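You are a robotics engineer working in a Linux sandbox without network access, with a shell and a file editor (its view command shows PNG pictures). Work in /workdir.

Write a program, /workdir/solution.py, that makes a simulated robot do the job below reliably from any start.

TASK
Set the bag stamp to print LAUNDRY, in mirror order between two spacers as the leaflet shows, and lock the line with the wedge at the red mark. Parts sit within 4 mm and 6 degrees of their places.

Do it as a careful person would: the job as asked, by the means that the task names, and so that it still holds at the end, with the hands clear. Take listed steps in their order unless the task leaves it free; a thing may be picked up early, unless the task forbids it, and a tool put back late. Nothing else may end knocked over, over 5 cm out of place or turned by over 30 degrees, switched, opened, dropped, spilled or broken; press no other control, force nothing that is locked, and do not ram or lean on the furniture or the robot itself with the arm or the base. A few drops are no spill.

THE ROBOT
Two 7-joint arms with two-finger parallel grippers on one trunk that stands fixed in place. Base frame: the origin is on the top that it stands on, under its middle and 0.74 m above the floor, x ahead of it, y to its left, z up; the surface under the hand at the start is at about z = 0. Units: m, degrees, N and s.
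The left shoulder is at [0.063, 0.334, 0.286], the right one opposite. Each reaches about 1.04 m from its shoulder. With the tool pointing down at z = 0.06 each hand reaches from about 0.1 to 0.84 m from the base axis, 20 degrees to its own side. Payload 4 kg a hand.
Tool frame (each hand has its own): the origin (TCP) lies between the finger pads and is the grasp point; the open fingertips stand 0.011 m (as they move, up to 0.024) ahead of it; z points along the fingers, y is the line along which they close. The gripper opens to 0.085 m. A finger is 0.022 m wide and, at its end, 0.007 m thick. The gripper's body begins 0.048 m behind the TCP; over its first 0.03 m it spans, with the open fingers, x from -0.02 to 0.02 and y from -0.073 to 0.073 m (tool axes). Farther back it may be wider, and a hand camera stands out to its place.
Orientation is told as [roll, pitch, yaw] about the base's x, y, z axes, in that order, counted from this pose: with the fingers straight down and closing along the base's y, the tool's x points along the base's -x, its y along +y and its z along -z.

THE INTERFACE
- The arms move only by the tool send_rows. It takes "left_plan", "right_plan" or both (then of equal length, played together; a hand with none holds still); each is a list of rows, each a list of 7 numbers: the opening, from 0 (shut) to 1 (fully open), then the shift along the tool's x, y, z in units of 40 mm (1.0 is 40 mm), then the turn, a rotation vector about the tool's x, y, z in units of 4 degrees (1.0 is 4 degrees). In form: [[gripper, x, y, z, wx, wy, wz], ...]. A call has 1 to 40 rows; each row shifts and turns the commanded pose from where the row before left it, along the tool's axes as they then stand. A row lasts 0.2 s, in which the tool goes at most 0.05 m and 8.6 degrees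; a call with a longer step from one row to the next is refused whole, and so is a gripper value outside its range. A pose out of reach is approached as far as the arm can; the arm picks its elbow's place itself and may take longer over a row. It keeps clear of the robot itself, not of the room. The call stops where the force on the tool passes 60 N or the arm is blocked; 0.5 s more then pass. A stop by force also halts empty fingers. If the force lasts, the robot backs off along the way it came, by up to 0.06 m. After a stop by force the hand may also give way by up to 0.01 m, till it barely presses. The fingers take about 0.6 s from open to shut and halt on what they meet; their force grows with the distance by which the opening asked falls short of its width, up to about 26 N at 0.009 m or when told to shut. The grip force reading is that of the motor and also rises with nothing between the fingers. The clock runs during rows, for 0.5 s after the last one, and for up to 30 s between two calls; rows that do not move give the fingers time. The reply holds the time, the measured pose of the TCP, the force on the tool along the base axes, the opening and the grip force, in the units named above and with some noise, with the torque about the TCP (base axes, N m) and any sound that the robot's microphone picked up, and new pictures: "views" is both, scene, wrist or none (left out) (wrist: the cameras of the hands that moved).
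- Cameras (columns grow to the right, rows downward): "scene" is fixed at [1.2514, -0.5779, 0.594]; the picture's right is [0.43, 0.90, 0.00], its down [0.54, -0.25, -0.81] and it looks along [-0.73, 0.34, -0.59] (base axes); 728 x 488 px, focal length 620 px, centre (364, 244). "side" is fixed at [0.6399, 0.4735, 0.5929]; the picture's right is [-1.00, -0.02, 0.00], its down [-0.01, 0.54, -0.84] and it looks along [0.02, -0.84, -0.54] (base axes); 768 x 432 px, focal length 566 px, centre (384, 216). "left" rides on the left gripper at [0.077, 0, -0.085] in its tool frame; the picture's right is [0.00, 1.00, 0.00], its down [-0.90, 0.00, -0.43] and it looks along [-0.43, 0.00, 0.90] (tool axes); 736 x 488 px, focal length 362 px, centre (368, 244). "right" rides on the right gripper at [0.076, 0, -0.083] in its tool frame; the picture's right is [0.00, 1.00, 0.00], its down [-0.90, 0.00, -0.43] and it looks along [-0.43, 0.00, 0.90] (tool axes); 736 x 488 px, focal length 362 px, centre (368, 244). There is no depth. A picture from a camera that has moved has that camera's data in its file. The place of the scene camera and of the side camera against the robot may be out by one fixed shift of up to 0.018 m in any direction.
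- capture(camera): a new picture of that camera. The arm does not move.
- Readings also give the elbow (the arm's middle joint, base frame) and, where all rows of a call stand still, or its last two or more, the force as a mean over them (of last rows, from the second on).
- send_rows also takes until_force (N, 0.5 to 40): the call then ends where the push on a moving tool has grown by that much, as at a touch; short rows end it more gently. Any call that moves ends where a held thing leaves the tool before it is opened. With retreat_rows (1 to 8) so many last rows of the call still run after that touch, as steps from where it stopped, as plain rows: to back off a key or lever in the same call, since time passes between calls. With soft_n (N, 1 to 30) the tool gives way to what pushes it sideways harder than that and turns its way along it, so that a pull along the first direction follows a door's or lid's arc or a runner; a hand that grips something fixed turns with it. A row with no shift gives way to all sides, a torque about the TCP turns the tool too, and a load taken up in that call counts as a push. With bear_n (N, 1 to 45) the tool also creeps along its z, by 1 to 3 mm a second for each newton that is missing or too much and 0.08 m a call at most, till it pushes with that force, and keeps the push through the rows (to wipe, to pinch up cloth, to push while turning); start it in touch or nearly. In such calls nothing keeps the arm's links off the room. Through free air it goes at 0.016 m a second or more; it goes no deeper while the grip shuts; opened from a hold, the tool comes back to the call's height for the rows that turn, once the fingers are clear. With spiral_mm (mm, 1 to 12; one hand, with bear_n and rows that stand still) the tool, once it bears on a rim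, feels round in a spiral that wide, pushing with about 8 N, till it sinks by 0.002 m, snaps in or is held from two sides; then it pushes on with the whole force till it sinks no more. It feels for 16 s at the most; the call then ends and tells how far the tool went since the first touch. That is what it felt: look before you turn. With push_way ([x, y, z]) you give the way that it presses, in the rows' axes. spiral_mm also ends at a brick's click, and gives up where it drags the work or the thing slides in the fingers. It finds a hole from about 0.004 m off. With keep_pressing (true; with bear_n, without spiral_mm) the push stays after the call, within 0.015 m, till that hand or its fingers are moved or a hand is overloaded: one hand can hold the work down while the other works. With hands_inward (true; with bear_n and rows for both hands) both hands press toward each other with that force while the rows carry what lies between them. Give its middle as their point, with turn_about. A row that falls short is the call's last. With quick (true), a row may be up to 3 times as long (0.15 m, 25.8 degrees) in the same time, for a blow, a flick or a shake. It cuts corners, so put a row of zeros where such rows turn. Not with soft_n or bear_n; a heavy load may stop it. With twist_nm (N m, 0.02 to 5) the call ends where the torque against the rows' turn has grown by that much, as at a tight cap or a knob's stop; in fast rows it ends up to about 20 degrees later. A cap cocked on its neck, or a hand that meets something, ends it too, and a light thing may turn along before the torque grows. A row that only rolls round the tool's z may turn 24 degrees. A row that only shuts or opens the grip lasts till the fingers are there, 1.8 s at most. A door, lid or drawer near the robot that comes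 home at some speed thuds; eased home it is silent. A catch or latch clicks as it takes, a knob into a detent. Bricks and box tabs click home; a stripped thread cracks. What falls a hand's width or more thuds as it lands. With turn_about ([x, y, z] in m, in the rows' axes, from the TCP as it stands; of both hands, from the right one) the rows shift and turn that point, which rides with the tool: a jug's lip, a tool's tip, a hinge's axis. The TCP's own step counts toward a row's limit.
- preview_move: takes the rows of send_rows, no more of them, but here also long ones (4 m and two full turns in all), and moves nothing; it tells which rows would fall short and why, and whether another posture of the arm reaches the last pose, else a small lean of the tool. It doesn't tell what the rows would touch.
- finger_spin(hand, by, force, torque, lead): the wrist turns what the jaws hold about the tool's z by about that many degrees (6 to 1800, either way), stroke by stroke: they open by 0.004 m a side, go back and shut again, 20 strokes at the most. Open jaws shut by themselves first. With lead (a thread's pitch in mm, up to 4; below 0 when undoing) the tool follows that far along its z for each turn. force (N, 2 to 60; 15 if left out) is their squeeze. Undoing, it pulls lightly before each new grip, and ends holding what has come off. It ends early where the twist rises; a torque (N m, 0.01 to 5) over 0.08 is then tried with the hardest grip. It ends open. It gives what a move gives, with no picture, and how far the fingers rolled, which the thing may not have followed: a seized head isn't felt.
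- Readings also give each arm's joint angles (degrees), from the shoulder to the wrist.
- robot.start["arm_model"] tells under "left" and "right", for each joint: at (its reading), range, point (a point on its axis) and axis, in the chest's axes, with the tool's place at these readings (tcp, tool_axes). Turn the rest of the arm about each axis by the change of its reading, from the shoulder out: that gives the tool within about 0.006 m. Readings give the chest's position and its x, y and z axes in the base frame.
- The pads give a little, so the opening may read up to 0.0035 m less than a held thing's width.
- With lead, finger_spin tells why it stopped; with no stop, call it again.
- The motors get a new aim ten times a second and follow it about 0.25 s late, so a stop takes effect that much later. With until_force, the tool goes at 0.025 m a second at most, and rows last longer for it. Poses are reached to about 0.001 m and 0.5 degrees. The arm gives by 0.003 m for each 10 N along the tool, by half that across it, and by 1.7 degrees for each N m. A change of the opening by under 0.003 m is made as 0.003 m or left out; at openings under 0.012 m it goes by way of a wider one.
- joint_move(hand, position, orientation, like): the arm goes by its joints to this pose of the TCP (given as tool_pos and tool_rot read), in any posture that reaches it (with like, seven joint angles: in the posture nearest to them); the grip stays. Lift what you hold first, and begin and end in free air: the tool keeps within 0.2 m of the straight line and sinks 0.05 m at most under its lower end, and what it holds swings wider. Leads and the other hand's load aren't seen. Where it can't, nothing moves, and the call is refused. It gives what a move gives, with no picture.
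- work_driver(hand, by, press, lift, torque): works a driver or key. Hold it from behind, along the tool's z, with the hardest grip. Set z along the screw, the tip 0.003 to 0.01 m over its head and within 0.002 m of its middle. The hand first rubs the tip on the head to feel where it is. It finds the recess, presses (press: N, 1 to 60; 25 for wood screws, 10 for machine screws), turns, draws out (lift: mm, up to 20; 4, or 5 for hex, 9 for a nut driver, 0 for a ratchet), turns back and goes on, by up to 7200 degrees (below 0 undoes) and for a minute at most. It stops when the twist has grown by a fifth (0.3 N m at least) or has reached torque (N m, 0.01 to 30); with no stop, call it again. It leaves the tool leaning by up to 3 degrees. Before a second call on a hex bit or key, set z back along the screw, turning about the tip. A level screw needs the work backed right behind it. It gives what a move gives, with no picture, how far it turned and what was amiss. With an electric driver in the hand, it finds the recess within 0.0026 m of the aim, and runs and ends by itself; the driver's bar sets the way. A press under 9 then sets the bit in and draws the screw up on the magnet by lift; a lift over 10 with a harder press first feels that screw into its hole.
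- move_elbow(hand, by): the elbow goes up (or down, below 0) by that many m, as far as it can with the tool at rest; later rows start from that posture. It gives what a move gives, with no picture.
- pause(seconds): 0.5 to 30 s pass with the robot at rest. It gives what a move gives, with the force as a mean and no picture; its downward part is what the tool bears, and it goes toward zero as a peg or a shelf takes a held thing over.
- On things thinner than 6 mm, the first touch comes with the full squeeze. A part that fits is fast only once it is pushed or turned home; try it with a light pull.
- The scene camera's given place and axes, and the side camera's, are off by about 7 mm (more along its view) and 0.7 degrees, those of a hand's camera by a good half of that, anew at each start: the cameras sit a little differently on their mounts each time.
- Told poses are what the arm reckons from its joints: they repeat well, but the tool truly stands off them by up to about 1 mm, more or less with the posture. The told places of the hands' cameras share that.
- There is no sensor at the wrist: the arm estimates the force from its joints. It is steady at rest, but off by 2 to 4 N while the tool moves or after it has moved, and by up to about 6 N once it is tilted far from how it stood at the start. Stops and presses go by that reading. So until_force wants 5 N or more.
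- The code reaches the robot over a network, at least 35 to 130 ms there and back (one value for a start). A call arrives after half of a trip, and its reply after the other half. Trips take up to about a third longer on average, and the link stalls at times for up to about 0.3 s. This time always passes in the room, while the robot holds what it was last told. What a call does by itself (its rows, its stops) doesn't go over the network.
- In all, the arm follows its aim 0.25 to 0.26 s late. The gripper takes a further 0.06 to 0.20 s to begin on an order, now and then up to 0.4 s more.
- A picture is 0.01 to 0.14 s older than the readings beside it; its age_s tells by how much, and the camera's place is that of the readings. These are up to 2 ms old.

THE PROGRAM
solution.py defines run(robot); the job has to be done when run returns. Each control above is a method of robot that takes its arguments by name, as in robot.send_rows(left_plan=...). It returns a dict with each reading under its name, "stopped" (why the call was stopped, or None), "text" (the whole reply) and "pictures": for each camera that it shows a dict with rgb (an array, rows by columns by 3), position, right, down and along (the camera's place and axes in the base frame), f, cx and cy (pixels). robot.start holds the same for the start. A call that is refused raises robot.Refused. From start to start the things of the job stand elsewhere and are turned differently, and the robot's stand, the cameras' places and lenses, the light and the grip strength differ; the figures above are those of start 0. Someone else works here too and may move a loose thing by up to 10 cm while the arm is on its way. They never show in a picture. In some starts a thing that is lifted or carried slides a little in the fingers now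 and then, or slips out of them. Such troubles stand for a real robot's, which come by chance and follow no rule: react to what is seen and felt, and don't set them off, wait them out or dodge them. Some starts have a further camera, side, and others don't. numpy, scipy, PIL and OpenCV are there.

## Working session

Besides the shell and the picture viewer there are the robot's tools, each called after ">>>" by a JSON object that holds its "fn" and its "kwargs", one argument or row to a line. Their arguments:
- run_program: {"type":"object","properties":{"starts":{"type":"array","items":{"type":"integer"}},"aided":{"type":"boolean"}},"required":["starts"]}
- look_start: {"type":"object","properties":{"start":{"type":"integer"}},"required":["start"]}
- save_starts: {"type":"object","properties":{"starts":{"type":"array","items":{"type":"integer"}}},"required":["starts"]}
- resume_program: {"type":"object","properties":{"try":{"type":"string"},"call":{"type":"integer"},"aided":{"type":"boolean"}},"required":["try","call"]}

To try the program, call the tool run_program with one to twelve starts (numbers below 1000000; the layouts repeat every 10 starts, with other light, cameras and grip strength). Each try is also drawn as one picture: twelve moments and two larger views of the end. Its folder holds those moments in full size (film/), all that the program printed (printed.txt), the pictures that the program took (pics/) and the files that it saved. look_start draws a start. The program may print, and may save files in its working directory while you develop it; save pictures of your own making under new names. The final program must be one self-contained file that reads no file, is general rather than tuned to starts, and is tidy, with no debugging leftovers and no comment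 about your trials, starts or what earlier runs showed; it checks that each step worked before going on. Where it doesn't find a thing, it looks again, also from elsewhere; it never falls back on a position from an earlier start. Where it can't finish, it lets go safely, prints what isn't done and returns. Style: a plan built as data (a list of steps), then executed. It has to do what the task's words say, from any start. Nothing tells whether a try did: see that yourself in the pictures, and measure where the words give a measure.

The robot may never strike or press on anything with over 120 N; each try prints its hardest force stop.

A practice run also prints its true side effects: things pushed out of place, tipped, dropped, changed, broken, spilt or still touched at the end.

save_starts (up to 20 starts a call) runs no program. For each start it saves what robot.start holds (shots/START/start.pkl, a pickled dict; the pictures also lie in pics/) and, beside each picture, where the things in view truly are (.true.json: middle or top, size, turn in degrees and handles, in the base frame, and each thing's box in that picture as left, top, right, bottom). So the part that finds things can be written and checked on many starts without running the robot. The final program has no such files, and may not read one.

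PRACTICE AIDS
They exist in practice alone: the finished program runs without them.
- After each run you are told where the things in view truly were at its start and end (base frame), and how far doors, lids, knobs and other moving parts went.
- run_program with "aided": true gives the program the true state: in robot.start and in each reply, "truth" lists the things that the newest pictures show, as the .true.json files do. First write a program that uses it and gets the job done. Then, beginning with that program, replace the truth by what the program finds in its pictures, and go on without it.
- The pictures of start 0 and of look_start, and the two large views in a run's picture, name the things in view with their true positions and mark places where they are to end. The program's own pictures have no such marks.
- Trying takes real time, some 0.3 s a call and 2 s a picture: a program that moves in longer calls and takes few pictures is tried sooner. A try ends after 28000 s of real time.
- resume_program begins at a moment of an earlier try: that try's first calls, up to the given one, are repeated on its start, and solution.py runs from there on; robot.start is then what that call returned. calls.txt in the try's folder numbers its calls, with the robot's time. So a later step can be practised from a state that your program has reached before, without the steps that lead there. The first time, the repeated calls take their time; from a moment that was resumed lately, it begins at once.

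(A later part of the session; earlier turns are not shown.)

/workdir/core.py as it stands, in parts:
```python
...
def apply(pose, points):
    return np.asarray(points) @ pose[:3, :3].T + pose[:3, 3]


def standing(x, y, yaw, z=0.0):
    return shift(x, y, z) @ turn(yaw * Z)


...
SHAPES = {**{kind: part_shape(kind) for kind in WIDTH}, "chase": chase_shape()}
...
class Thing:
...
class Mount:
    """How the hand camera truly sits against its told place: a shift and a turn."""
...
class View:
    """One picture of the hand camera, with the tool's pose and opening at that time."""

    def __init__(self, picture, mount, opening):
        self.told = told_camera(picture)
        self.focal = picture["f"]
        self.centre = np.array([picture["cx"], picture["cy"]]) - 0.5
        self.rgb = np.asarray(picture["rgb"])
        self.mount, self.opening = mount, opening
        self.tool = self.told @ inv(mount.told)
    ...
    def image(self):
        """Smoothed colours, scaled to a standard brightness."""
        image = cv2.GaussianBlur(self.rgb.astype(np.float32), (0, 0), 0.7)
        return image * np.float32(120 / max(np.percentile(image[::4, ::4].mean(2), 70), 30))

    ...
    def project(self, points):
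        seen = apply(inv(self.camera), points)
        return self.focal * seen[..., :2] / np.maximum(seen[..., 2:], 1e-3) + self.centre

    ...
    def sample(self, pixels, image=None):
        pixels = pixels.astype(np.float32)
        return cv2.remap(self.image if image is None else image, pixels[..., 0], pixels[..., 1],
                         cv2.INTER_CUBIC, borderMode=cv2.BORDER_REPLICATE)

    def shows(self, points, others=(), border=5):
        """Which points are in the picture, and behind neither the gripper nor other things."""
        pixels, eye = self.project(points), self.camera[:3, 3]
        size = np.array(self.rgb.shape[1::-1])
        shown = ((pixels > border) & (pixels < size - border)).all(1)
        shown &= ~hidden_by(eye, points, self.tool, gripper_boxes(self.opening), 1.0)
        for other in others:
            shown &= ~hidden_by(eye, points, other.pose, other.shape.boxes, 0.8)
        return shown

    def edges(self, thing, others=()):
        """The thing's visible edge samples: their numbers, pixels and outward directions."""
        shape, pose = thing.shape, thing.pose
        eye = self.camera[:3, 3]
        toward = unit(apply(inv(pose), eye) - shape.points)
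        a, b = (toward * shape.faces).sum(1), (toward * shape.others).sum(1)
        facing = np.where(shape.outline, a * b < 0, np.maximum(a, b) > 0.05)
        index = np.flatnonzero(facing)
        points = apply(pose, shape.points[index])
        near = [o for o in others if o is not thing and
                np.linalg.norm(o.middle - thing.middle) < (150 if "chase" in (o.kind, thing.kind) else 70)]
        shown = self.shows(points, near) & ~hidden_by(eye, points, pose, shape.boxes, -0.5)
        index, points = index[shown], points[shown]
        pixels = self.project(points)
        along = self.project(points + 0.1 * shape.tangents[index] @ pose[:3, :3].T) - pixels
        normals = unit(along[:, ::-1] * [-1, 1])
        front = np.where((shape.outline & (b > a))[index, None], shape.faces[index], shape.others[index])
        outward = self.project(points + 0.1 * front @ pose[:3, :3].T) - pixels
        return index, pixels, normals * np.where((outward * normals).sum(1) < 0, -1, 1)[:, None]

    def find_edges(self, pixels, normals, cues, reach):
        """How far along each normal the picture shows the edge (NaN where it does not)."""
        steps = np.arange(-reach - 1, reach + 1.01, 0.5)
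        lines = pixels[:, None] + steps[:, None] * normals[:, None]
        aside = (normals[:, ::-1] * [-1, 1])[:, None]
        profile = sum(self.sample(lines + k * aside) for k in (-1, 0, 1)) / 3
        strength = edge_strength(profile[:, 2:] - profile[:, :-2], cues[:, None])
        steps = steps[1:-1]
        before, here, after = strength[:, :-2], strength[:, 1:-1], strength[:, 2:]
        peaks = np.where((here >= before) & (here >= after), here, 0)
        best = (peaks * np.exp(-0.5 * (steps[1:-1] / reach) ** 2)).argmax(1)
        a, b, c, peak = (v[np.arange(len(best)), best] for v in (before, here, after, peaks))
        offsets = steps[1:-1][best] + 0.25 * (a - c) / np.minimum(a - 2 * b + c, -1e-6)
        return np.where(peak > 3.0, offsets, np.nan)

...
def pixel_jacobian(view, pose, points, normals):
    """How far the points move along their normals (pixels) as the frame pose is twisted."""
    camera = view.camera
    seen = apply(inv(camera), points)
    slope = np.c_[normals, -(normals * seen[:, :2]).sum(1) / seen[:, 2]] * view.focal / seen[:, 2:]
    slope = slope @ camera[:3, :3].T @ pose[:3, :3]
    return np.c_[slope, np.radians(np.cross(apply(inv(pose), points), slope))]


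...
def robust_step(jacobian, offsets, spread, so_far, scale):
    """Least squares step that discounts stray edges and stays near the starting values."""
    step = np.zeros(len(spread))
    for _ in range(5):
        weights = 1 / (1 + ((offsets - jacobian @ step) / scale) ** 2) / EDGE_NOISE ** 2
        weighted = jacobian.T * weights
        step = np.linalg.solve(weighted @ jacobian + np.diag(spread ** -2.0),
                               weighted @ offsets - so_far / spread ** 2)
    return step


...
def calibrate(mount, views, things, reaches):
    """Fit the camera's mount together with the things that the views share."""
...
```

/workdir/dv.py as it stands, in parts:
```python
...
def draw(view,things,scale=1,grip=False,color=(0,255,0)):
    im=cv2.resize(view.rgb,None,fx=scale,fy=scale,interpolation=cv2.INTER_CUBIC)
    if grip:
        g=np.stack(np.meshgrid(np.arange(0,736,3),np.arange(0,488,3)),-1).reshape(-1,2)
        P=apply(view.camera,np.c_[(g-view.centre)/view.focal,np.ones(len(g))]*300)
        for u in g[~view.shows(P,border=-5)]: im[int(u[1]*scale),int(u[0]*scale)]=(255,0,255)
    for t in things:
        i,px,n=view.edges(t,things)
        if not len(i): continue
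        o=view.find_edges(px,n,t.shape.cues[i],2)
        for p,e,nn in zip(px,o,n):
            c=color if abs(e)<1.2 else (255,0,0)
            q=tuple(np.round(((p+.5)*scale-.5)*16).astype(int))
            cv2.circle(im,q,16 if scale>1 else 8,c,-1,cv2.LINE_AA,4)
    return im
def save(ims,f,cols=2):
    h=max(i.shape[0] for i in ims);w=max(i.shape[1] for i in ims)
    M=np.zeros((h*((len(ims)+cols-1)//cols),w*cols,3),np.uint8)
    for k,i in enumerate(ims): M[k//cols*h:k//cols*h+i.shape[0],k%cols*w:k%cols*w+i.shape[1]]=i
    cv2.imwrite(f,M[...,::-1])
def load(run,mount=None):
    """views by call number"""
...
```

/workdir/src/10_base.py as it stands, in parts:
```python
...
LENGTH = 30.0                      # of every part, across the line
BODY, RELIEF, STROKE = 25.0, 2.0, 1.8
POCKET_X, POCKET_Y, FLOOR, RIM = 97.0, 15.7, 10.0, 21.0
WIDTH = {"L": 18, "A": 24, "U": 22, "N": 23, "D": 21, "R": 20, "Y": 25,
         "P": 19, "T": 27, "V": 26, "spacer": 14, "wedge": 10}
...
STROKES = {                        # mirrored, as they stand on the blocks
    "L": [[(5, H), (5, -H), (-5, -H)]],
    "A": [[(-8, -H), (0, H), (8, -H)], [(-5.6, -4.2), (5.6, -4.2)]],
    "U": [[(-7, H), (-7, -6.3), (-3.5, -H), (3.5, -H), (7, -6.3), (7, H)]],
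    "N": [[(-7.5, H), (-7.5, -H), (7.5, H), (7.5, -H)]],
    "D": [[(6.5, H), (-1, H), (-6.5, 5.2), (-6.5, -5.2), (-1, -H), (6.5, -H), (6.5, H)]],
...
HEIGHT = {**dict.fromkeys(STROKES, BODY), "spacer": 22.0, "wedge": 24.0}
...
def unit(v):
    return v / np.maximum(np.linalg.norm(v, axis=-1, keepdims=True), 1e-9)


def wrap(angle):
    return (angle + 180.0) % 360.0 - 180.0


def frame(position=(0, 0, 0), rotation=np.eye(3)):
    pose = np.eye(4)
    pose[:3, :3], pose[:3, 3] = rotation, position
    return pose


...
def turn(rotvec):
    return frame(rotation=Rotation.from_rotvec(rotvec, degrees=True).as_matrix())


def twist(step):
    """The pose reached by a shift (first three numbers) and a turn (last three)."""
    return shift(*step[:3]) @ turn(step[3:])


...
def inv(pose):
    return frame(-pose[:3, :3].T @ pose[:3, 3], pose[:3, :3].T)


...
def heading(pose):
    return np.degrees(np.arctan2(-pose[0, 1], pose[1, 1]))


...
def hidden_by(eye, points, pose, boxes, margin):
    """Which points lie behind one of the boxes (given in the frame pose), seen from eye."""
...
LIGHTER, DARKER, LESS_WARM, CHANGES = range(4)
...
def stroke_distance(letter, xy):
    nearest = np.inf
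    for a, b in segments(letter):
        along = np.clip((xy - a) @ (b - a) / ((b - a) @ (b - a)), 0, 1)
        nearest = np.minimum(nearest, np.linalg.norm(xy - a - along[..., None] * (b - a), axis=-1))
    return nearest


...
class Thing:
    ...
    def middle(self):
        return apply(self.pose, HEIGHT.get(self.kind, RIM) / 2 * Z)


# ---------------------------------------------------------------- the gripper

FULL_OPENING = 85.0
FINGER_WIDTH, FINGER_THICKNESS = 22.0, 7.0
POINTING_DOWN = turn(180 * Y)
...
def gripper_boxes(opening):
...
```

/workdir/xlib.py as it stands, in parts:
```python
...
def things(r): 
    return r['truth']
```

View /workdir/v/a.png

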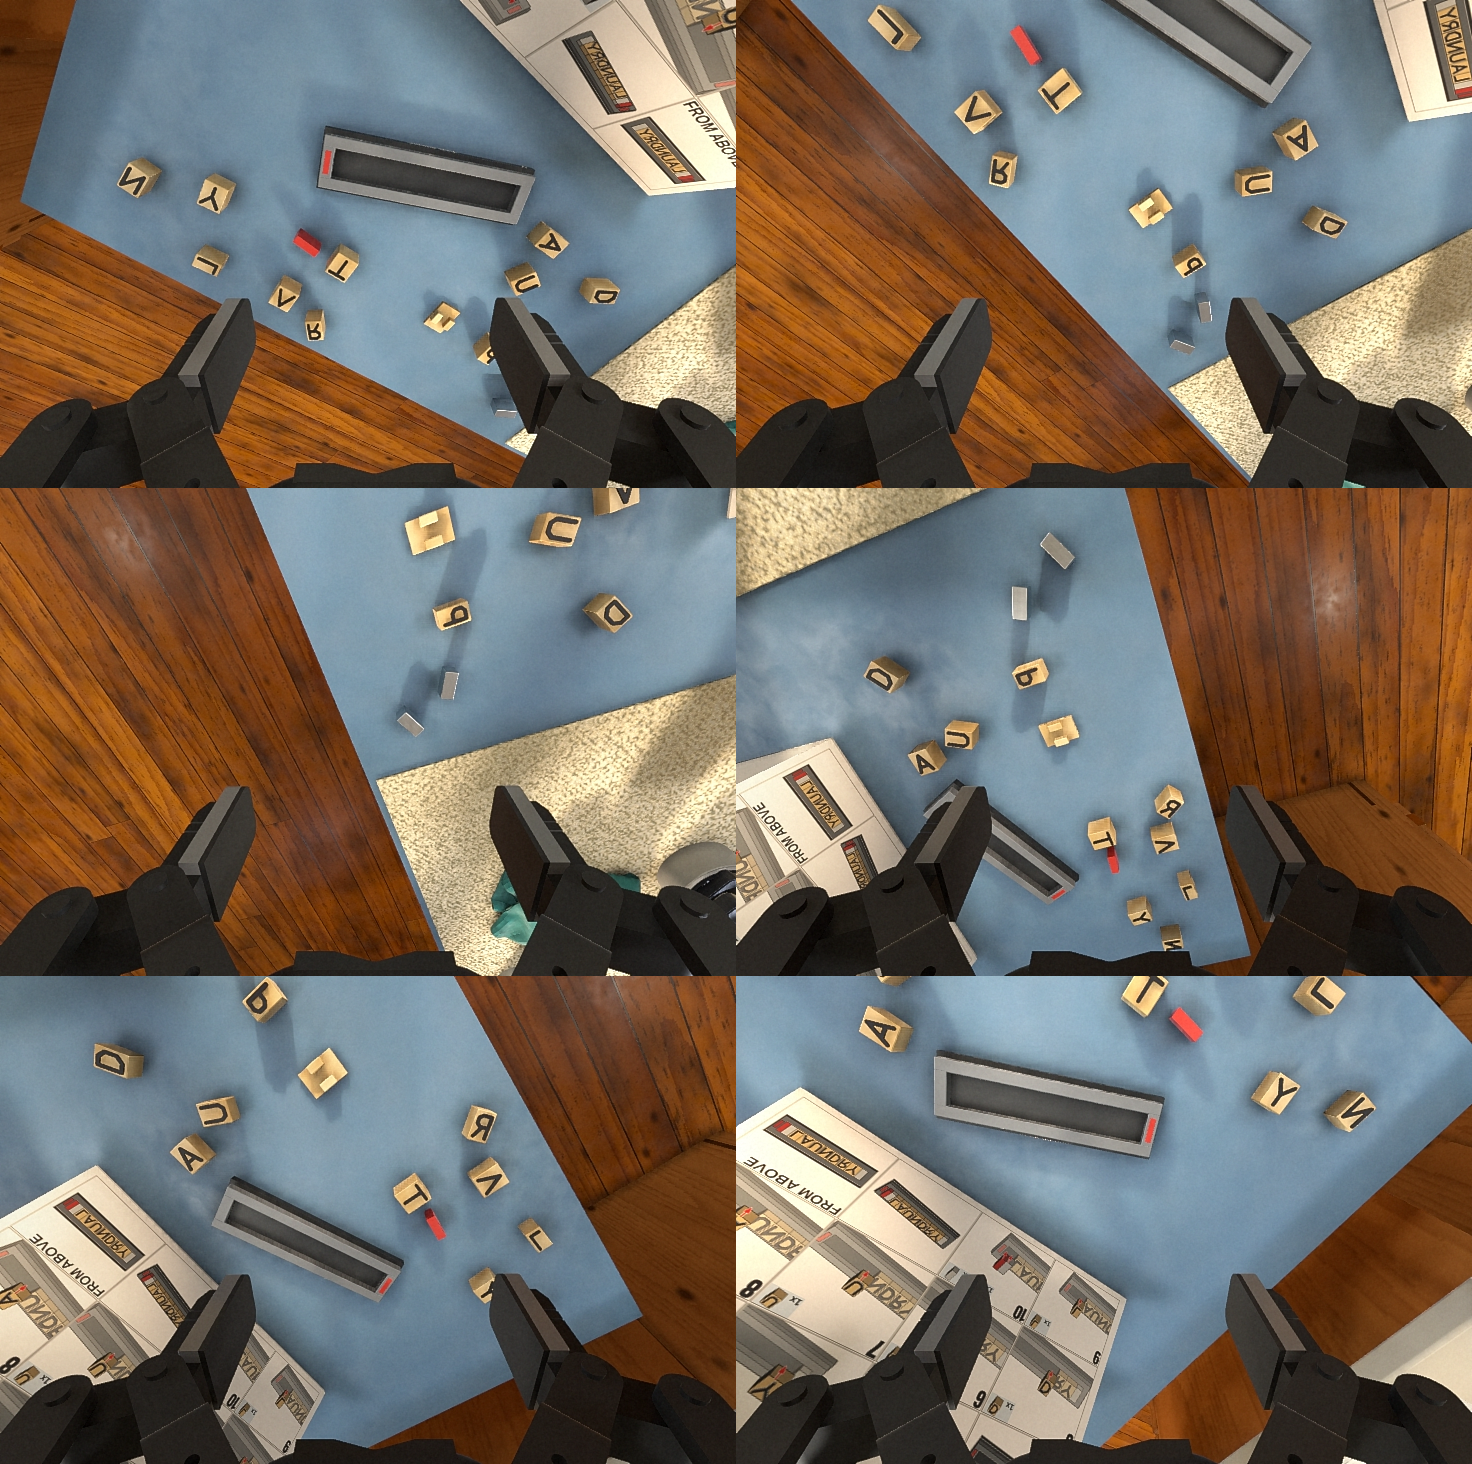

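```bash
cd /workdir; cat > t_a.py <<'E'
from dv import *
ims=[]
for s in (2,3,4,5,6,7,8,11,15):
    V,_,l=load('006_start%d/'%s if 0 else '006_start%d'%s)
    K=list(V)
    ims+=[cv2.resize(V[k].rgb,None,fx=.66,fy=.66,interpolation=cv2.INTER_AREA) for k in (K[1],K[4])]
save(ims,'v/a.png',4)
E
python t_a.py
```

```text
(no output)
```

View /workdir/v/a.png

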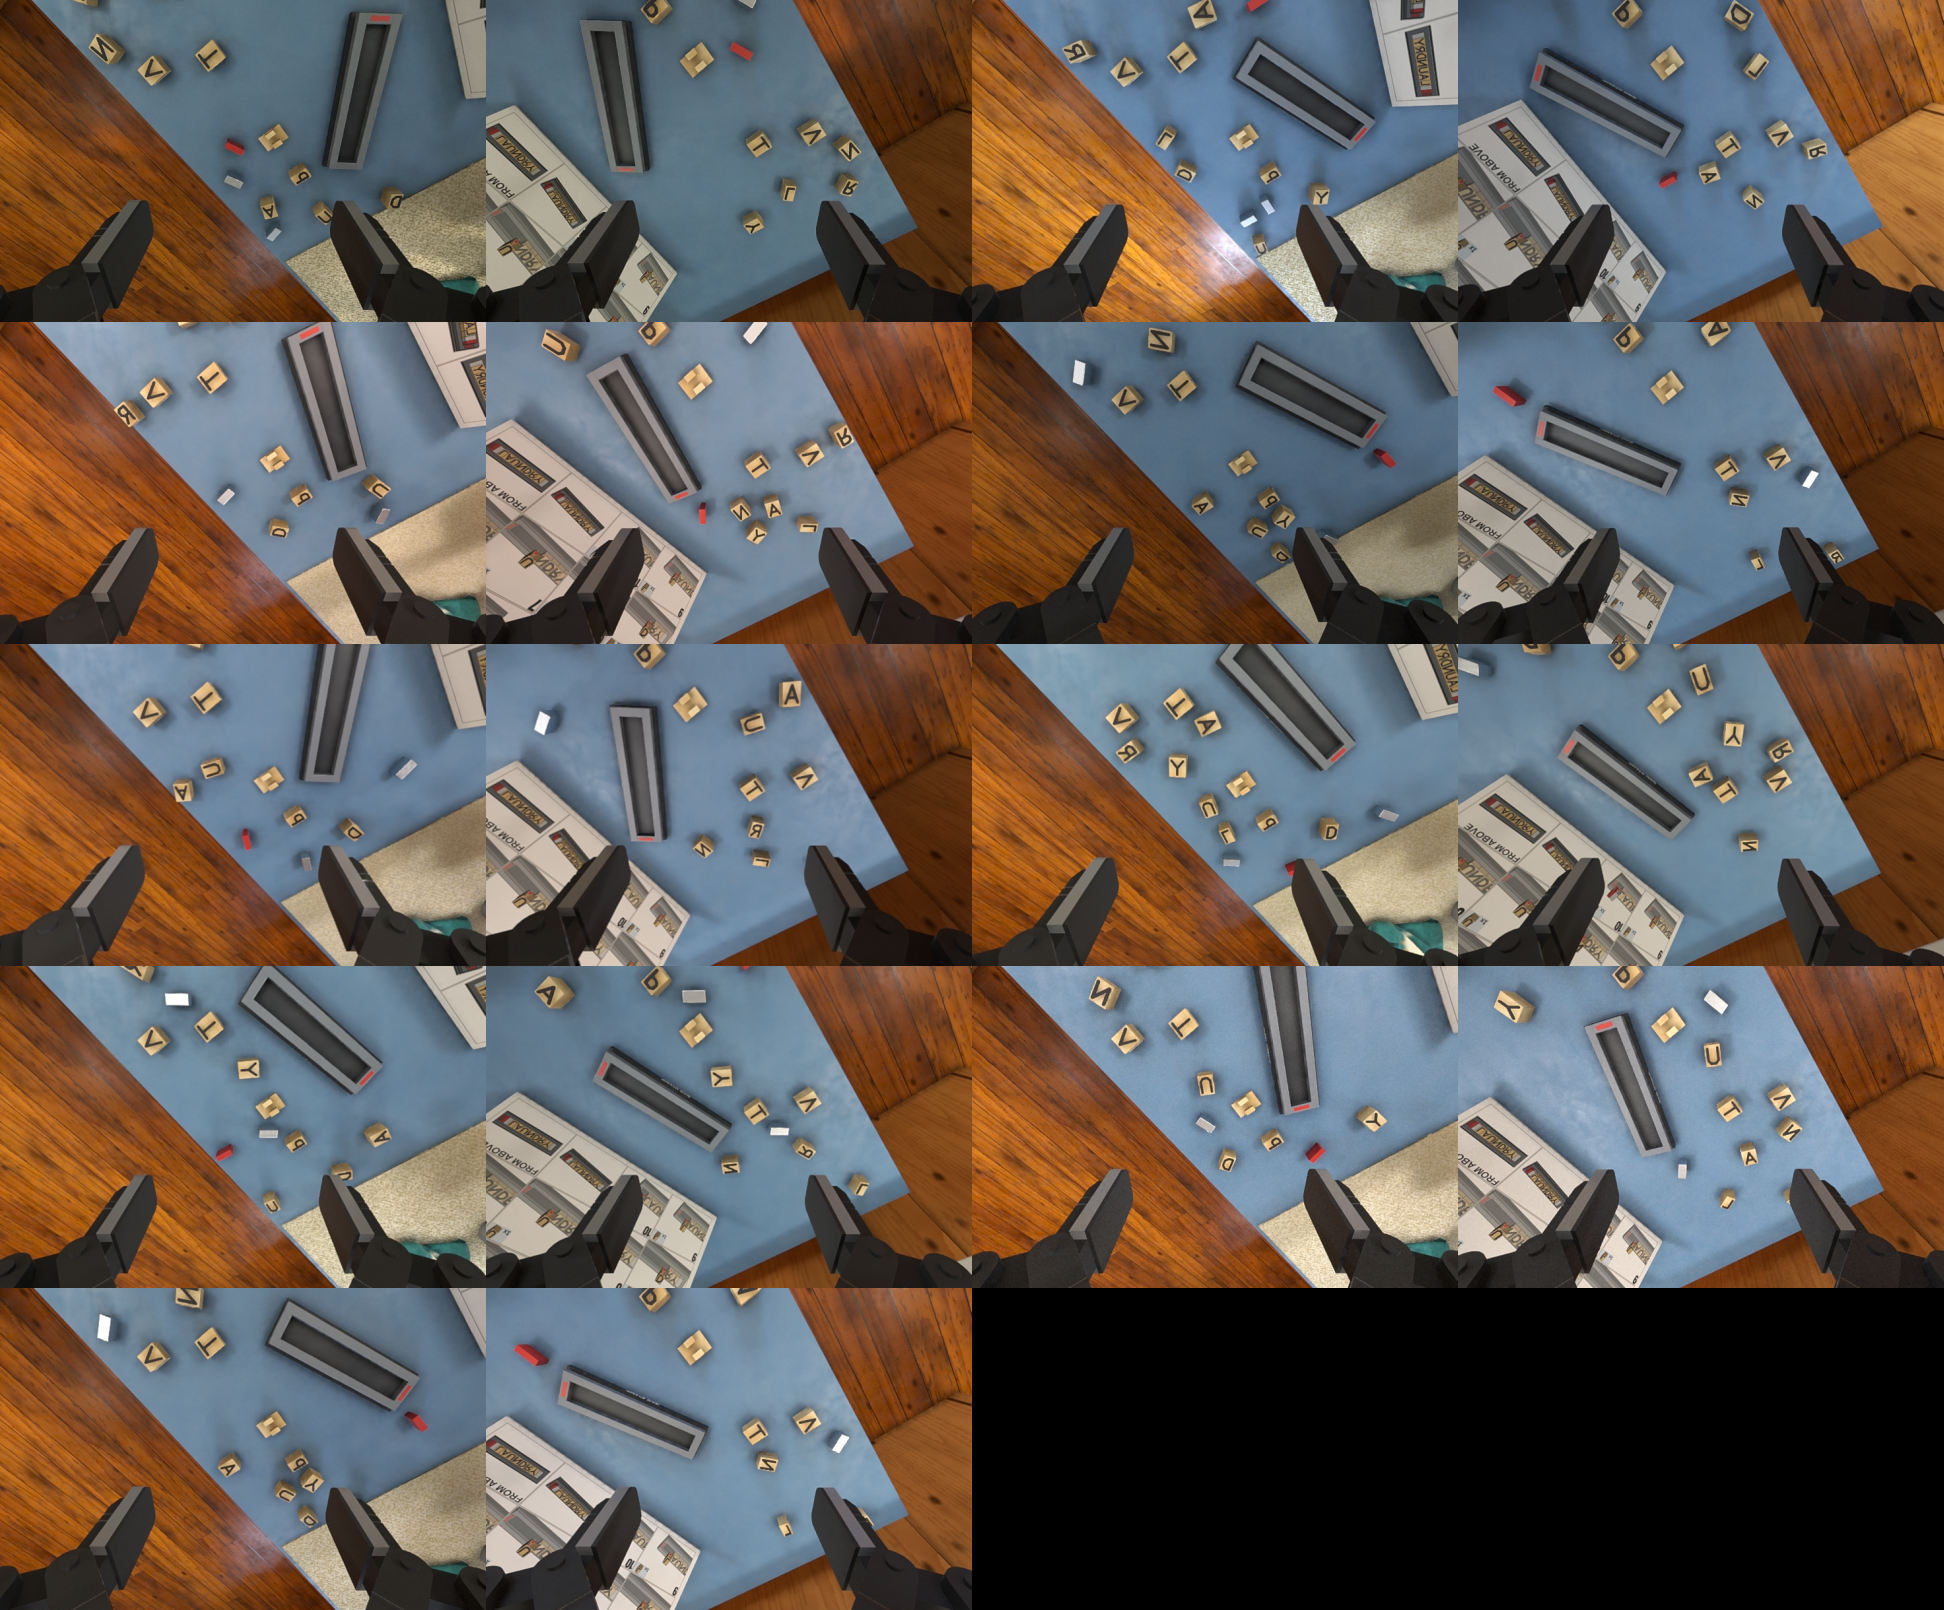

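```bash
cd /workdir; cat >> dv.py <<'E'
def truths(truth):
    out = []
    for t in truth:
        n = t['name'].split()
        k = n[1].upper() if n[0] == 'letter' else {'spacer': 'spacer', 'locking': 'wedge', 'stamp': 'chase'}.get(n[0])
        if k and k in SHAPES: out.append(Thing(k, standing(t['centre'][0] * 1000, t['centre'][1] * 1000, t['yaw'])))
    return out
def alltruth(V):
    d={}
    for v in V.values():
        for t in v.truth or []: d[(t['name'],tuple(t['centre']))]=t
    return list(d.values())
SURV=(0,2,3,4,5,6,7,8,11,15)
def fmt(p,n=1): return np.round(p,n).tolist()
E
cat > t_a.py <<'E'
from dv import *
import pickle
M={}
for s in SURV:
    V,_,l=load('006_start%d'%s)
    T=alltruth(V)
    if s==0: print([t for t in T if not any(k in t['name'] for k in ('letter','spacer','locking','stamp'))])
    th=truths(T); vs=list(V.values()); m=vs[0].mount
    calibrate(m,vs[6:7],th,(10,8,6,4)); calibrate(m,vs[6:],th,(8,6,5,4,3,2,2)); e1=m.error.copy()
    calibrate(m,vs,th,(3,2,2)); e2=m.error.copy(); M[s]=(e2,[(t.kind,t.pose) for t in th])
    calibrate(m,vs[:6],th,(3,2,2,2)); e3=m.error.copy()
    print(s,fmt(e2,2),'close',fmt(e1-e2,2),'survey',fmt(e3-e2,2))
    w=lambda c:(c[...,0]-c[...,2])/(c[...,0]+c[...,2]+20)
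    out={}
    for v in vs:
        W=w(v.image); out.setdefault('table',[]).append(np.median(W[W<-.1]))
        for t in th:
            for nm,p in {'spacer':[[0,0,22]],'wedge':[[0,0,24]],'chase':[[0,21,21]],'L':[[-3,3,25]]}.items():
                if t.kind==nm:
                    P=apply(t.pose,p)
                    if v.shows(P,[o for o in th if o is not t])[0]: out.setdefault(nm,[]).append(w(v.sample(v.project(P)[None]))[0,0])
    print('    ',{k:(round(float(min(x)),2),round(float(max(x)),2)) for k,x in out.items()})
pickle.dump(M,open('cal.pkl','wb'))
E
python t_a.py
```

```text
[{'name': 'leaflet', 'centre': [0.378, -0.549, 0.133], 'size': [0.42, 0.193, 0.265], 'yaw': 131.0, 'tilt': 0, 'foot_top_z': [0.0, 0.265]}, {'name': 'teal t-shirt', 'centre': [0.126, 0.14, 0.025], 'corners': [[0.191, 0.231, 0.018], [0.056, 0.205, 0.02], [0.073, 0.043, 0.013], [0.247, 0.097, 0.008]], 'top_z': 0.068, 'own_corners': [[0.145, 0.192, 0.006], [0.127, 0.133, 0.005], [0.059, 0.161, 0.004], [0.238, 0.09, 0.005]], 'lies_open': 0.22, 'neck': [0.119, 0.083, 0.005]}]
0 [-0.64, 1.39, -11.01, -0.04, -0.36, 0.27] close [-0.45, -0.09, -0.24, -0.03, 0.12, -0.13] survey [0.35, -0.44, 0.27, -0.05, -0.05, 0.0]
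     {'table': (-0.14, -0.13), 'chase': (0.02, 0.03), 'L': (0.21, 0.24), 'wedge': (0.46, 0.57), 'spacer': (0.05, 0.09)}
2 [1.68, 2.77, 7.04, 0.34, -0.53, 0.03] close [-0.29, -0.14, -0.34, -0.05, 0.1, -0.26] survey [-0.08, 0.09, -0.11, 0.01, 0.02, 0.0]
     {'table': (-0.16, -0.15), 'chase': (-0.01, 0.01), 'spacer': (-0.06, 0.05), 'L': (0.22, 0.25), 'wedge': (0.28, 0.56)}
3 [1.58, 0.11, 0.81, 0.14, -0.06, -0.01] close [0.58, 0.17, -0.42, 0.03, -0.18, 0.28] survey [-0.27, -0.06, 0.06, -0.01, 0.05, -0.0]
     {'table': (-0.22, -0.21), 'chase': (-0.07, -0.06), 'spacer': (-0.09, 0.0), 'L': (0.14, 0.16), 'wedge': (0.47, 0.52)}
4 [-0.31, -0.38, 5.56, -0.1, -0.29, 0.16] close [-0.38, -0.12, -0.5, -0.04, 0.11, -0.2] survey [-0.18, 0.44, 0.15, 0.07, 0.02, 0.0]
     {'table': (-0.13, -0.12), 'chase': (0.02, 0.03), 'spacer': (-0.0, 0.09), 'L': (0.2, 0.22), 'wedge': (0.51, 0.58)}
5 [1.26, -1.95, -6.37, 0.21, 0.03, 0.07] close [0.18, 0.4, -0.3, 0.09, -0.06, 0.15] survey [-0.46, 0.09, -0.11, 0.01, 0.06, -0.01]
     {'table': (-0.19, -0.18), 'chase': (-0.03, -0.02), 'L': (0.18, 0.21), 'spacer': (-0.0, 0.03), 'wedge': (0.18, 0.58)}
6 [5.48, 2.06, 4.73, 0.05, 0.0, 0.13] close [-1.03, -1.6, -1.68, 0.08, 0.21, -0.22] survey [0.16, 0.66, 0.55, 0.09, -0.02, -0.04]
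     {'table': (-0.16, -0.15), 'chase': (-0.01, -0.0), 'spacer': (-0.02, 0.06), 'L': (0.2, 0.22), 'wedge': (0.47, 0.6)}
7 [4.63, -4.19, 4.66, 0.06, 0.03, -0.2] close [0.82, 0.2, -0.35, 0.04, -0.28, 0.66] survey [-0.24, 0.21, 0.08, 0.03, 0.03, 0.0]
     {'table': (-0.16, -0.15), 'chase': (-0.01, 0.0), 'spacer': (-0.02, 0.07), 'L': (0.21, 0.23), 'wedge': (0.5, 0.56)}
8 [2.05, 2.57, 0.61, -0.07, -0.65, 0.59] close [-2.08, -2.23, -1.33, -0.49, 0.41, -0.71] survey [0.81, -0.55, -0.19, -0.03, 0.03, -0.05]
     {'table': (-0.17, -0.16), 'chase': (-0.17, -0.01), 'spacer': (-0.21, 0.05), 'L': (0.18, 0.19), 'wedge': (0.18, 0.53)}
11 [-1.02, 0.04, 2.97, -0.11, -0.21, 0.14] close [-0.55, -0.2, 0.11, -0.05, 0.16, -0.25] survey [0.09, 0.09, -0.47, 0.01, -0.01, -0.0]
     {'table': (-0.16, -0.15), 'chase': (-0.02, -0.0), 'spacer': (0.02, 0.07), 'L': (0.19, 0.2), 'wedge': (0.35, 0.55)}
15 [0.53, 2.22, 2.83, 0.02, 0.22, -0.26] close [0.28, 0.01, -0.45, -0.01, -0.09, 0.17] survey [0.08, 0.44, 0.12, 0.06, -0.01, -0.0]
     {'table': (-0.16, -0.15), 'chase': (-0.01, 0.0), 'L': (0.2, 0.23), 'spacer': (0.0, 0.07), 'wedge': (0.27, 0.53)}
```

```bash
cd /workdir; cat > src/20_view.py <<'E'


# ---------------------------------------------------------------- pictures

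class Camera:
    """The hand camera: its told place on the tool, how it truly sits, and its colour cast."""

    def __init__(self, told):
        self.told, self.error, self.table_warmth = told, np.zeros(6), 0.0

    def learn_table_colour(self, views):
        """The table is the bluest of the large areas."""
        values = np.concatenate([warmth(view.image[::4, ::4]).ravel() for view in views])
        self.table_warmth = np.median(values[values < np.percentile(values, 10) + 0.07])


def warmth(colours):
    red, blue = colours[..., 0], colours[..., 2]
    return (red - blue) / (red + blue + 20)


def told_camera(picture):
    axes = np.array([picture[name] for name in ("right", "down", "along")]).T
    return frame(1000 * np.array(picture["position"]), Rotation.from_matrix(axes).as_matrix())


def level_grid(centre, radius, cell):
    span = cell * np.arange(-round(radius / cell), round(radius / cell) + 1)
    return np.stack(np.meshgrid(centre[0] + span, centre[1] + span), -1)


def at_level(xy, z):
    return np.concatenate([xy, np.full((*xy.shape[:-1], 1), z)], -1)


class View:
    """One picture of the hand camera, with the tool's pose and opening at that time."""

    def __init__(self, picture, camera, opening):
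        self.told = told_camera(picture)
        self.focal = picture["f"]
        self.centre = np.array([picture["cx"], picture["cy"]]) - 0.5
        self.rgb = np.asarray(picture["rgb"])
        self.camera, self.opening = camera, opening
        self.tool = self.told @ inv(camera.told)

    @property
    def pose(self):
        return self.told @ twist(self.camera.error)

    @cached_property
    def image(self):
        """Smoothed colours, scaled to a standard brightness."""
        image = cv2.GaussianBlur(self.rgb.astype(np.float32), (0, 0), 0.7)
        return image * np.float32(120 / max(np.percentile(image[::4, ::4].mean(2), 70), 30))

    @cached_property
    def tint(self):
        """How much warmer than the table each pixel is: grey 0.15, wood 0.36, red 0.65."""
        return warmth(self.image) - np.float32(self.camera.table_warmth)

    @cached_property
    def wood(self):
        """Large on wood, zero on the relief, on metal and on the table."""
        return np.maximum(self.tint - 0.15, 0) * self.image[..., 0]

    @cached_property
    def unblocked(self):
        """One where the picture is not covered by the gripper."""
        rows, columns = self.rgb.shape[:2]
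        pixels = np.mgrid[2:columns:4, 2:rows:4].T
        far = apply(self.pose, 500 * at_level((pixels - self.centre) / self.focal, 1.0))
        shown = self.shows(far.reshape(-1, 3)).reshape(far.shape[:2]).astype(np.uint8)
        return cv2.resize(cv2.erode(shown, None), (columns, rows)).astype(np.float32)

    def project(self, points):
        seen = apply(inv(self.pose), points)
        return self.focal * seen[..., :2] / np.maximum(seen[..., 2:], 1e-3) + self.centre

    def sample(self, image, pixels):
        where = np.clip(pixels, -9, 9999).astype(np.float32)
        found = cv2.remap(image, where if where.ndim == 3 else where[None], None, cv2.INTER_CUBIC,
                          borderMode=cv2.BORDER_REPLICATE)
        return found if where.ndim == 3 else found[0]

    def read(self, image, points):
        """The image's values at these points, and which of them are clear of the gripper."""
        pixels = self.project(points)
        return self.sample(image, pixels), self.sample(self.unblocked, pixels) > 0.5

    def shows(self, points, others=()):
        """Which points are in the picture, and behind neither the gripper nor other things."""
        pixels, eye = self.project(points), self.pose[:3, 3]
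        size = np.array(self.rgb.shape[1::-1])
        shown = ((pixels > 5) & (pixels < size - 5)).all(1)
        shown &= ~hidden_by(eye, points, self.tool, gripper_boxes(self.opening), 1.0)
        for other in others:
            shown &= ~hidden_by(eye, points, other.pose, other.shape.boxes, 0.8)
        return shown

    def edges(self, thing, others=()):
        """The thing's visible edge samples: their numbers, pixels and outward directions."""
        shape, pose, eye = thing.shape, thing.pose, self.pose[:3, 3]
        toward = unit(apply(inv(pose), eye) - shape.points)
        a, b = (toward * shape.faces).sum(1), (toward * shape.others).sum(1)
        index = np.flatnonzero(np.where(shape.outline, a * b < 0, np.maximum(a, b) > 0.05))
        points = apply(pose, shape.points[index])
        shown = self.shows(points, thing.neighbours(others))
        shown &= ~hidden_by(eye, points, pose, shape.boxes, -0.5)
        index, points = index[shown], points[shown]
        pixels = self.project(points)
        along = self.project(points + 0.1 * shape.tangents[index] @ pose[:3, :3].T) - pixels
        normals = unit(along[:, ::-1] * [-1, 1])
        from_behind = (shape.outline & (b > a))[index, None]
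        out = np.where(from_behind, shape.faces[index], shape.others[index])
        outward = self.project(points + 0.1 * out @ pose[:3, :3].T) - pixels
        return index, pixels, normals * np.where((outward * normals).sum(1) < 0, -1, 1)[:, None]

    def find_edges(self, pixels, normals, cues, reach):
        """How far along each normal the picture shows the edge (NaN where it does not)."""
        if not len(pixels):
            return np.zeros(0)
        steps = np.arange(-reach - 1, reach + 1.01, 0.5)
        lines = pixels[:, None] + steps[:, None] * normals[:, None]
        aside = (normals[:, ::-1] * [-1, 1])[:, None]
        profile = sum(self.sample(self.image, lines + k * aside) for k in (-1, 0, 1)) / 3
        strength = edge_strength(profile[:, 2:] - profile[:, :-2], cues[:, None])
        steps = steps[2:-2]
        before, here, after = strength[:, :-2], strength[:, 1:-1], strength[:, 2:]
        peaks = np.where((here >= before) & (here >= after), here, 0)
        best = (peaks * np.exp(-0.5 * (steps / reach) ** 2)).argmax(1)
        a, b, c, peak = (v[np.arange(len(best)), best] for v in (before, here, after, peaks))
        offsets = steps[best] + 0.25 * (a - c) / np.minimum(a - 2 * b + c, -1e-6)
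        return np.where(peak > 3.0, offsets, np.nan)

    def edge_errors(self, thing, others, reach):
        """The visible edge samples: their points, normals and offsets in pixels."""
        index, pixels, normals = self.edges(thing, others)
        offsets = self.find_edges(pixels, normals, thing.shape.cues[index], reach)
        return apply(thing.pose, thing.shape.points[index]), normals, offsets

    def likeness(self, letter, others=()):
        """How well the picture correlates with the letter's face; None if that is out of sight."""
        xy, bare = FACES[letter.kind]
        points = apply(letter.pose, at_level(xy, BODY + RELIEF / 2))
        shown = self.shows(points, letter.neighbours(others))
        if unit(self.pose[:3, 3] - letter.middle) @ letter.pose[:3, 2] < 0.3 or shown.mean() < 0.6:
            return None
        seen = self.sample(self.wood, self.project(points[shown]))
        return float(unit(seen - seen.mean()) @ unit(bare[shown] - bare[shown].mean()))


def edge_strength(change, cues):
    light = change.mean(-1)
    return np.select([cues == LIGHTER, cues == DARKER, cues == LESS_WARM],
                     [light, -light, change[..., 2] - change[..., 0]],
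                     np.linalg.norm(change, axis=-1) / np.sqrt(3))


def bare_wood(letter, xy):
    """One beside the letter's strokes, zero on them."""
    return np.clip(0.5 + (stroke_distance(letter, xy) - STROKE) / 1.5, 0, 1)


def on_face(letter, xy):
    return (np.abs(xy) < [WIDTH[letter] / 2 - 0.4, LENGTH / 2 - 0.4]).all(-1)


def face_samples(letter):
    xy = level_grid((0, 0), LENGTH / 2, 1.0)
    xy = xy[on_face(letter, xy)]
    return xy, bare_wood(letter, xy)


FACES = {letter: face_samples(letter) for letter in STROKES}


# ---------------------------------------------------------------- fitting shapes to pictures

# How far a pose's six numbers (shift, turn) are expected to be out before a fit.
ON_TABLE = np.array([20, 20, 0.1, 0.05, 0.05, 20])
IN_POCKET = np.array([5, 2, 3, 1, 2, 3])
CAMERA_SPREAD = np.array([4, 4, 6, 0.5, 0.5, 0.5])


def pixel_jacobian(view, pose, points, normals):
    """How far the points move along their normals (pixels) as the frame pose is twisted."""
    camera = view.pose
    seen = apply(inv(camera), points)
    slope = np.c_[normals, -(normals * seen[:, :2]).sum(1) / seen[:, 2]] * view.focal / seen[:, 2:]
    slope = slope @ camera[:3, :3].T @ pose[:3, :3]
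    return np.c_[slope, np.radians(np.cross(apply(inv(pose), points), slope))]


def robust_step(jacobians, offsets, spread, so_far, scale):
    """Least squares step that discounts stray edges and stays near the starting values."""
    jacobian, offsets = np.vstack(jacobians), np.concatenate(offsets)
    found = np.isfinite(offsets)
    jacobian, offsets, step = jacobian[found], offsets[found], np.zeros(len(spread))
    for _ in range(5):
        weighted = jacobian.T / (1 + ((offsets - jacobian @ step) / scale) ** 2)
        step = np.linalg.solve(weighted @ jacobian + np.diag(spread ** -2.0),
                               weighted @ offsets - so_far / spread ** 2)
    return step


def refine(thing, views, others=(), spread=ON_TABLE, axes=np.eye(4), reaches=(4, 3, 2, 2)):
    """Move the thing until its edges lie on those in the pictures; spread is told in axes."""
    origin = frame(thing.middle, axes[:3, :3])
    own, total = inv(origin) @ thing.pose, np.zeros(6)
    for reach in reaches:
        found = [(view, *view.edge_errors(thing, others, reach)) for view in views]
        jacobians = [pixel_jacobian(view, origin @ twist(total), points, normals)
                     for view, points, normals, _ in found]
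        total += robust_step(jacobians, [f[-1] for f in found], spread, total, reach / 3)
        thing.pose = origin @ twist(total) @ own
    return thing


def adjust(camera, things, sightings, scale):
    """Fit the camera's mount together with the things, from offsets seen in the pictures."""
    spread = np.r_[CAMERA_SPREAD, np.tile(ON_TABLE * [1, 1, 0.1, 0.1, 0.1, 1], len(things))]
    jacobians = []
    for view, thing, points, normals, _ in sightings:
        first = 6 + 6 * things.index(thing)
        jacobians.append(np.zeros((len(points), len(spread))))
        jacobians[-1][:, :6] = -pixel_jacobian(view, view.pose, points, normals)
        jacobians[-1][:, first:first + 6] = pixel_jacobian(view, thing.pose, points, normals)
    so_far = np.r_[camera.error, np.zeros(6 * len(things))]
    step = robust_step(jacobians, [s[-1] for s in sightings], spread, so_far, scale).reshape(-1, 6)
    camera.error = camera.error + step[0]
    for thing, change in zip(things, step[1:]):
        thing.pose = thing.pose @ twist(change)


def calibrate(camera, views, things, reaches):
    for reach in reaches:
        adjust(camera, things, [(view, thing, *view.edge_errors(thing, things, reach))
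                                for view in views for thing in things], reach / 3)


def edge_support(thing, views, others=()):
    """The share of the thing's visible edge samples that the pictures bear out."""
    offsets = np.concatenate([view.edge_errors(thing, others, 2)[-1] for view in views])
    return np.sum(np.abs(offsets) < 1.2) / max(len(offsets), 25)
E
python - <<'E'
import re
p='/workdir/src/10_base.py'; s=open(p).read()
s=s.replace('''        return apply(self.pose, HEIGHT.get(self.kind, RIM) / 2 * Z)
''','''        return apply(self.pose, HEIGHT.get(self.kind, RIM) / 2 * Z)

    def neighbours(self, things):
        """Those that stand near enough to hide some of this one."""
        return [other for other in things if other is not self and
                apart(other.middle, self.middle) < (150 if "chase" in (other.kind, self.kind) else 70)]
''')
s=s.replace('''def wrap(angle):''','''def apart(a, b):
    """The distance between places, seen from above."""
    return np.linalg.norm(np.asarray(a)[..., :2] - np.asarray(b)[..., :2], axis=-1)


def wrap(angle):''')
open(p,'w').write(s)
p='/workdir/dv.py'; s=open(p).read()
s=s.replace('Mount(','Camera(').replace('view.camera,np.c_','view.pose,np.c_').replace(',border=-5','')
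open(p,'w').write(s)
E
cat > src/30_find.py <<'E'


# ---------------------------------------------------------------- finding things

GLYPH_CELL, GLYPH_RADIUS = 1.5, 20


def glyph_templates():
    """Every letter's face at every tenth degree: names, masks and patterns."""
    grid = level_grid((0, 0), GLYPH_RADIUS, GLYPH_CELL).reshape(-1, 2)
    names = [(letter, yaw) for letter in STROKES for yaw in range(0, 360, 10)]
    masks, patterns = np.zeros((2, len(names), len(grid)), np.float32)
    for mask, pattern, (letter, yaw) in zip(masks, patterns, names):
        xy = grid @ turn(yaw * Z)[:2, :2]
        face = on_face(letter, xy)
        bare = bare_wood(letter, xy[face])
        mask[face], pattern[face] = 1, unit(bare - bare.mean())
    return names, masks, patterns


GLYPHS = glyph_templates()


def peaks(scores, separation, least, most):
    """Rows and columns of the highest local maxima."""
    high = (scores == ndimage.maximum_filter(scores, 2 * int(separation) + 1)) & (scores > least)
    return [tuple(cell) for cell in np.argwhere(high)[np.argsort(-scores[high])[:most]]]


def find_letters(view, centre, radius, level=0.0):
    """The upright letter blocks that one picture shows, each with its likeness."""
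    names, masks, patterns = GLYPHS
    grid = level_grid(centre, radius + GLYPH_RADIUS, GLYPH_CELL)
    points = at_level(grid, level + BODY + RELIEF / 2)
    wood, shown = view.read(view.wood, points)
    tint = view.read(view.tint, points)[0]

    def share(mask, size):
        return ndimage.uniform_filter(mask.astype(np.float32), int(size / GLYPH_CELL) | 1)

    likely = (share(tint > 0.25, 20) > 0.25) & (share(wood < 8, 14) > 0.1) & (share(shown, 24) > 0.97)
    likely &= share(shown & (tint < TABLE_TINT), 90) > 0.1
    width = int(np.sqrt(masks.shape[1]))
    windows = np.lib.stride_tricks.sliding_window_view(np.pad(wood, width // 2), (width, width))
    patches = windows[likely].reshape(-1, width ** 2)
    variance = patches ** 2 @ masks.T - (patches @ masks.T) ** 2 / masks.sum(1)
    scores = patches @ patterns.T / np.sqrt(np.maximum(variance, 0) + 1e3)
    best, numbers = np.zeros(wood.shape), np.cumsum(likely).reshape(wood.shape) - 1
    best[likely] = scores.max(1)
    found = []
    for cell in peaks(best, 10 / GLYPH_CELL, 0.6, 16):
        nearby = likely & (apart(grid, grid[cell]) < 4)
        local = scores[numbers[nearby]]
        guesses = {}
        for k in np.argsort(-local.max(0))[:12]:
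            letter, yaw = names[k]
            pose = standing(*grid[nearby][local[:, k].argmax()], yaw, level)
            guesses.setdefault(letter, Thing(letter, pose))
        fitted = [refine(guess, [view], reaches=(3, 2, 2)) for guess in guesses.values()]
        found.append(max(((view.likeness(t) or 0, t) for t in fitted), key=lambda pair: pair[0]))
    return found


TABLE_TINT = 0.06
E
cat > t_a.py <<'E'
from dv import *
import time
for s in SURV:
    V,_,l=load('006_start%d'%s)
    th=truths(alltruth(V)); vs=list(V.values()); m=vs[0].camera; m.learn_table_colour(vs[:6])
    t0=time.time(); good=[];bad=[];seen={}
    for v in vs[:6]:
        for sc,t in find_letters(v,v.tool[:2,3],400):
            o=[u for u in th if u.kind==t.kind and apart(u.middle,t.middle)<16 and abs(wrap((heading(u.pose)-heading(t.pose))*(2 if t.kind=='N' else 1)))<12]
            if o: good.append(sc); seen[t.kind]=seen.get(t.kind,0)+1
            else: bad.append((round(sc,2),t.kind,v.n,fmt(t.middle[:2],0),min(th,key=lambda u:apart(u.middle,t.middle)).kind,round(min(apart(u.middle,t.middle) for u in th))))
    print(s,round(time.time()-t0,1),'good',fmt(sorted(good)[:4],2),len(good),'min seen',min(seen.get(k,0) for k in STROKES),sorted(bad)[::-1][:3])
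E
python t_a.py
```

```text
0 3.2 good [0.56, 0.6, 0.61, 0.63] 18 min seen 0 [(0.64, 'L', 18, [649.0, -290.0], 'T', 21), (0.64, 'L', 18, [555.0, -190.0], 'P', 71), (0.64, 'L', 12, [535.0, -206.0], 'P', 69)]
2 3.1 good [0.67, 0.67, 0.73, 0.74] 19 min seen 0 [(0.67, 'L', 9, [305.0, -126.0], 'D', 19), (0.66, 'L', 12, [567.0, -195.0], 'wedge', 43), (0.65, 'L', 18, [539.0, -206.0], 'P', 71)]
3 3.2 good [0.65, 0.66, 0.71, 0.76] 19 min seen 1 [(0.65, 'L', 18, [551.0, -217.0], 'P', 87), (0.65, 'L', 18, [537.0, -210.0], 'P', 73), (0.65, 'L', 12, [567.0, -192.0], 'P', 83)]
4 2.9 good [0.59, 0.75, 0.75, 0.76] 11 min seen 0 [(0.65, 'L', 18, [567.0, -191.0], 'spacer', 80), (0.65, 'L', 18, [538.0, -208.0], 'P', 72), (0.65, 'L', 12, [536.0, -213.0], 'P', 75)]
5 2.9 good [0.67, 0.67, 0.73, 0.76] 14 min seen 0 [(0.65, 'L', 18, [551.0, -220.0], 'P', 90), (0.65, 'L', 12, [564.0, -185.0], 'A', 76), (0.65, 'L', 12, [550.0, -179.0], 'P', 62)]
6 2.2 good [0.74, 0.76, 0.81, 0.83] 8 min seen 0 [(0.65, 'L', 18, [545.0, -215.0], 'P', 82), (0.65, 'L', 12, [572.0, -195.0], 'U', 71), (0.65, 'L', 12, [542.0, -211.0], 'P', 77)]
7 2.3 good [0.58, 0.78, 0.81, 0.82] 13 min seen 0 [(0.65, 'L', 18, [547.0, -219.0], 'U', 76), (0.65, 'L', 12, [569.0, -189.0], 'U', 40), (0.65, 'L', 12, [538.0, -206.0], 'P', 71)]
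8 2.2 good [0.61, 0.71, 0.73, 0.78] 14 min seen 0 [(0.65, 'L', 18, [551.0, -219.0], 'spacer', 60), (0.65, 'L', 12, [566.0, -187.0], 'spacer', 34), (0.64, 'L', 18, [537.0, -212.0], 'spacer', 53)]
11 2.1 good [0.56, 0.63, 0.68, 0.71] 18 min seen 0 [(0.65, 'L', 18, [568.0, -191.0], 'spacer', 50), (0.65, 'L', 18, [540.0, -207.0], 'P', 73), (0.65, 'L', 12, [566.0, -194.0], 'spacer', 53)]
15 2.9 good [0.66, 0.7, 0.71, 0.75] 14 min seen 0 [(0.65, 'L', 12, [568.0, -195.0], 'A', 81), (0.65, 'L', 12, [554.0, -188.0], 'P', 70), (0.65, 'L', 12, [476.0, 53.0], 'D', 91)]
```

```bash
cd /workdir; cat > t_b.py <<'E'
from dv import *
ims=[]
for s in (6,3):
    V,_,l=load('006_start%d'%s)
    th=truths(alltruth(V)); vs=list(V.values()); m=vs[0].camera; m.learn_table_colour(vs[:6]); v=vs[4]
    g=lambda a:np.dstack([np.clip(a,0,255).astype(np.uint8)]*3)
    c=lambda a:cv2.resize(a[:380,250:650],None,fx=1.5,fy=1.5,interpolation=cv2.INTER_NEAREST)
    ims+=[c(v.rgb),c(g(v.wood*5)),c(g(v.tint*400))]
save(ims,'v/a.png',3)
E
python t_b.py
```

```text
(no output)
```

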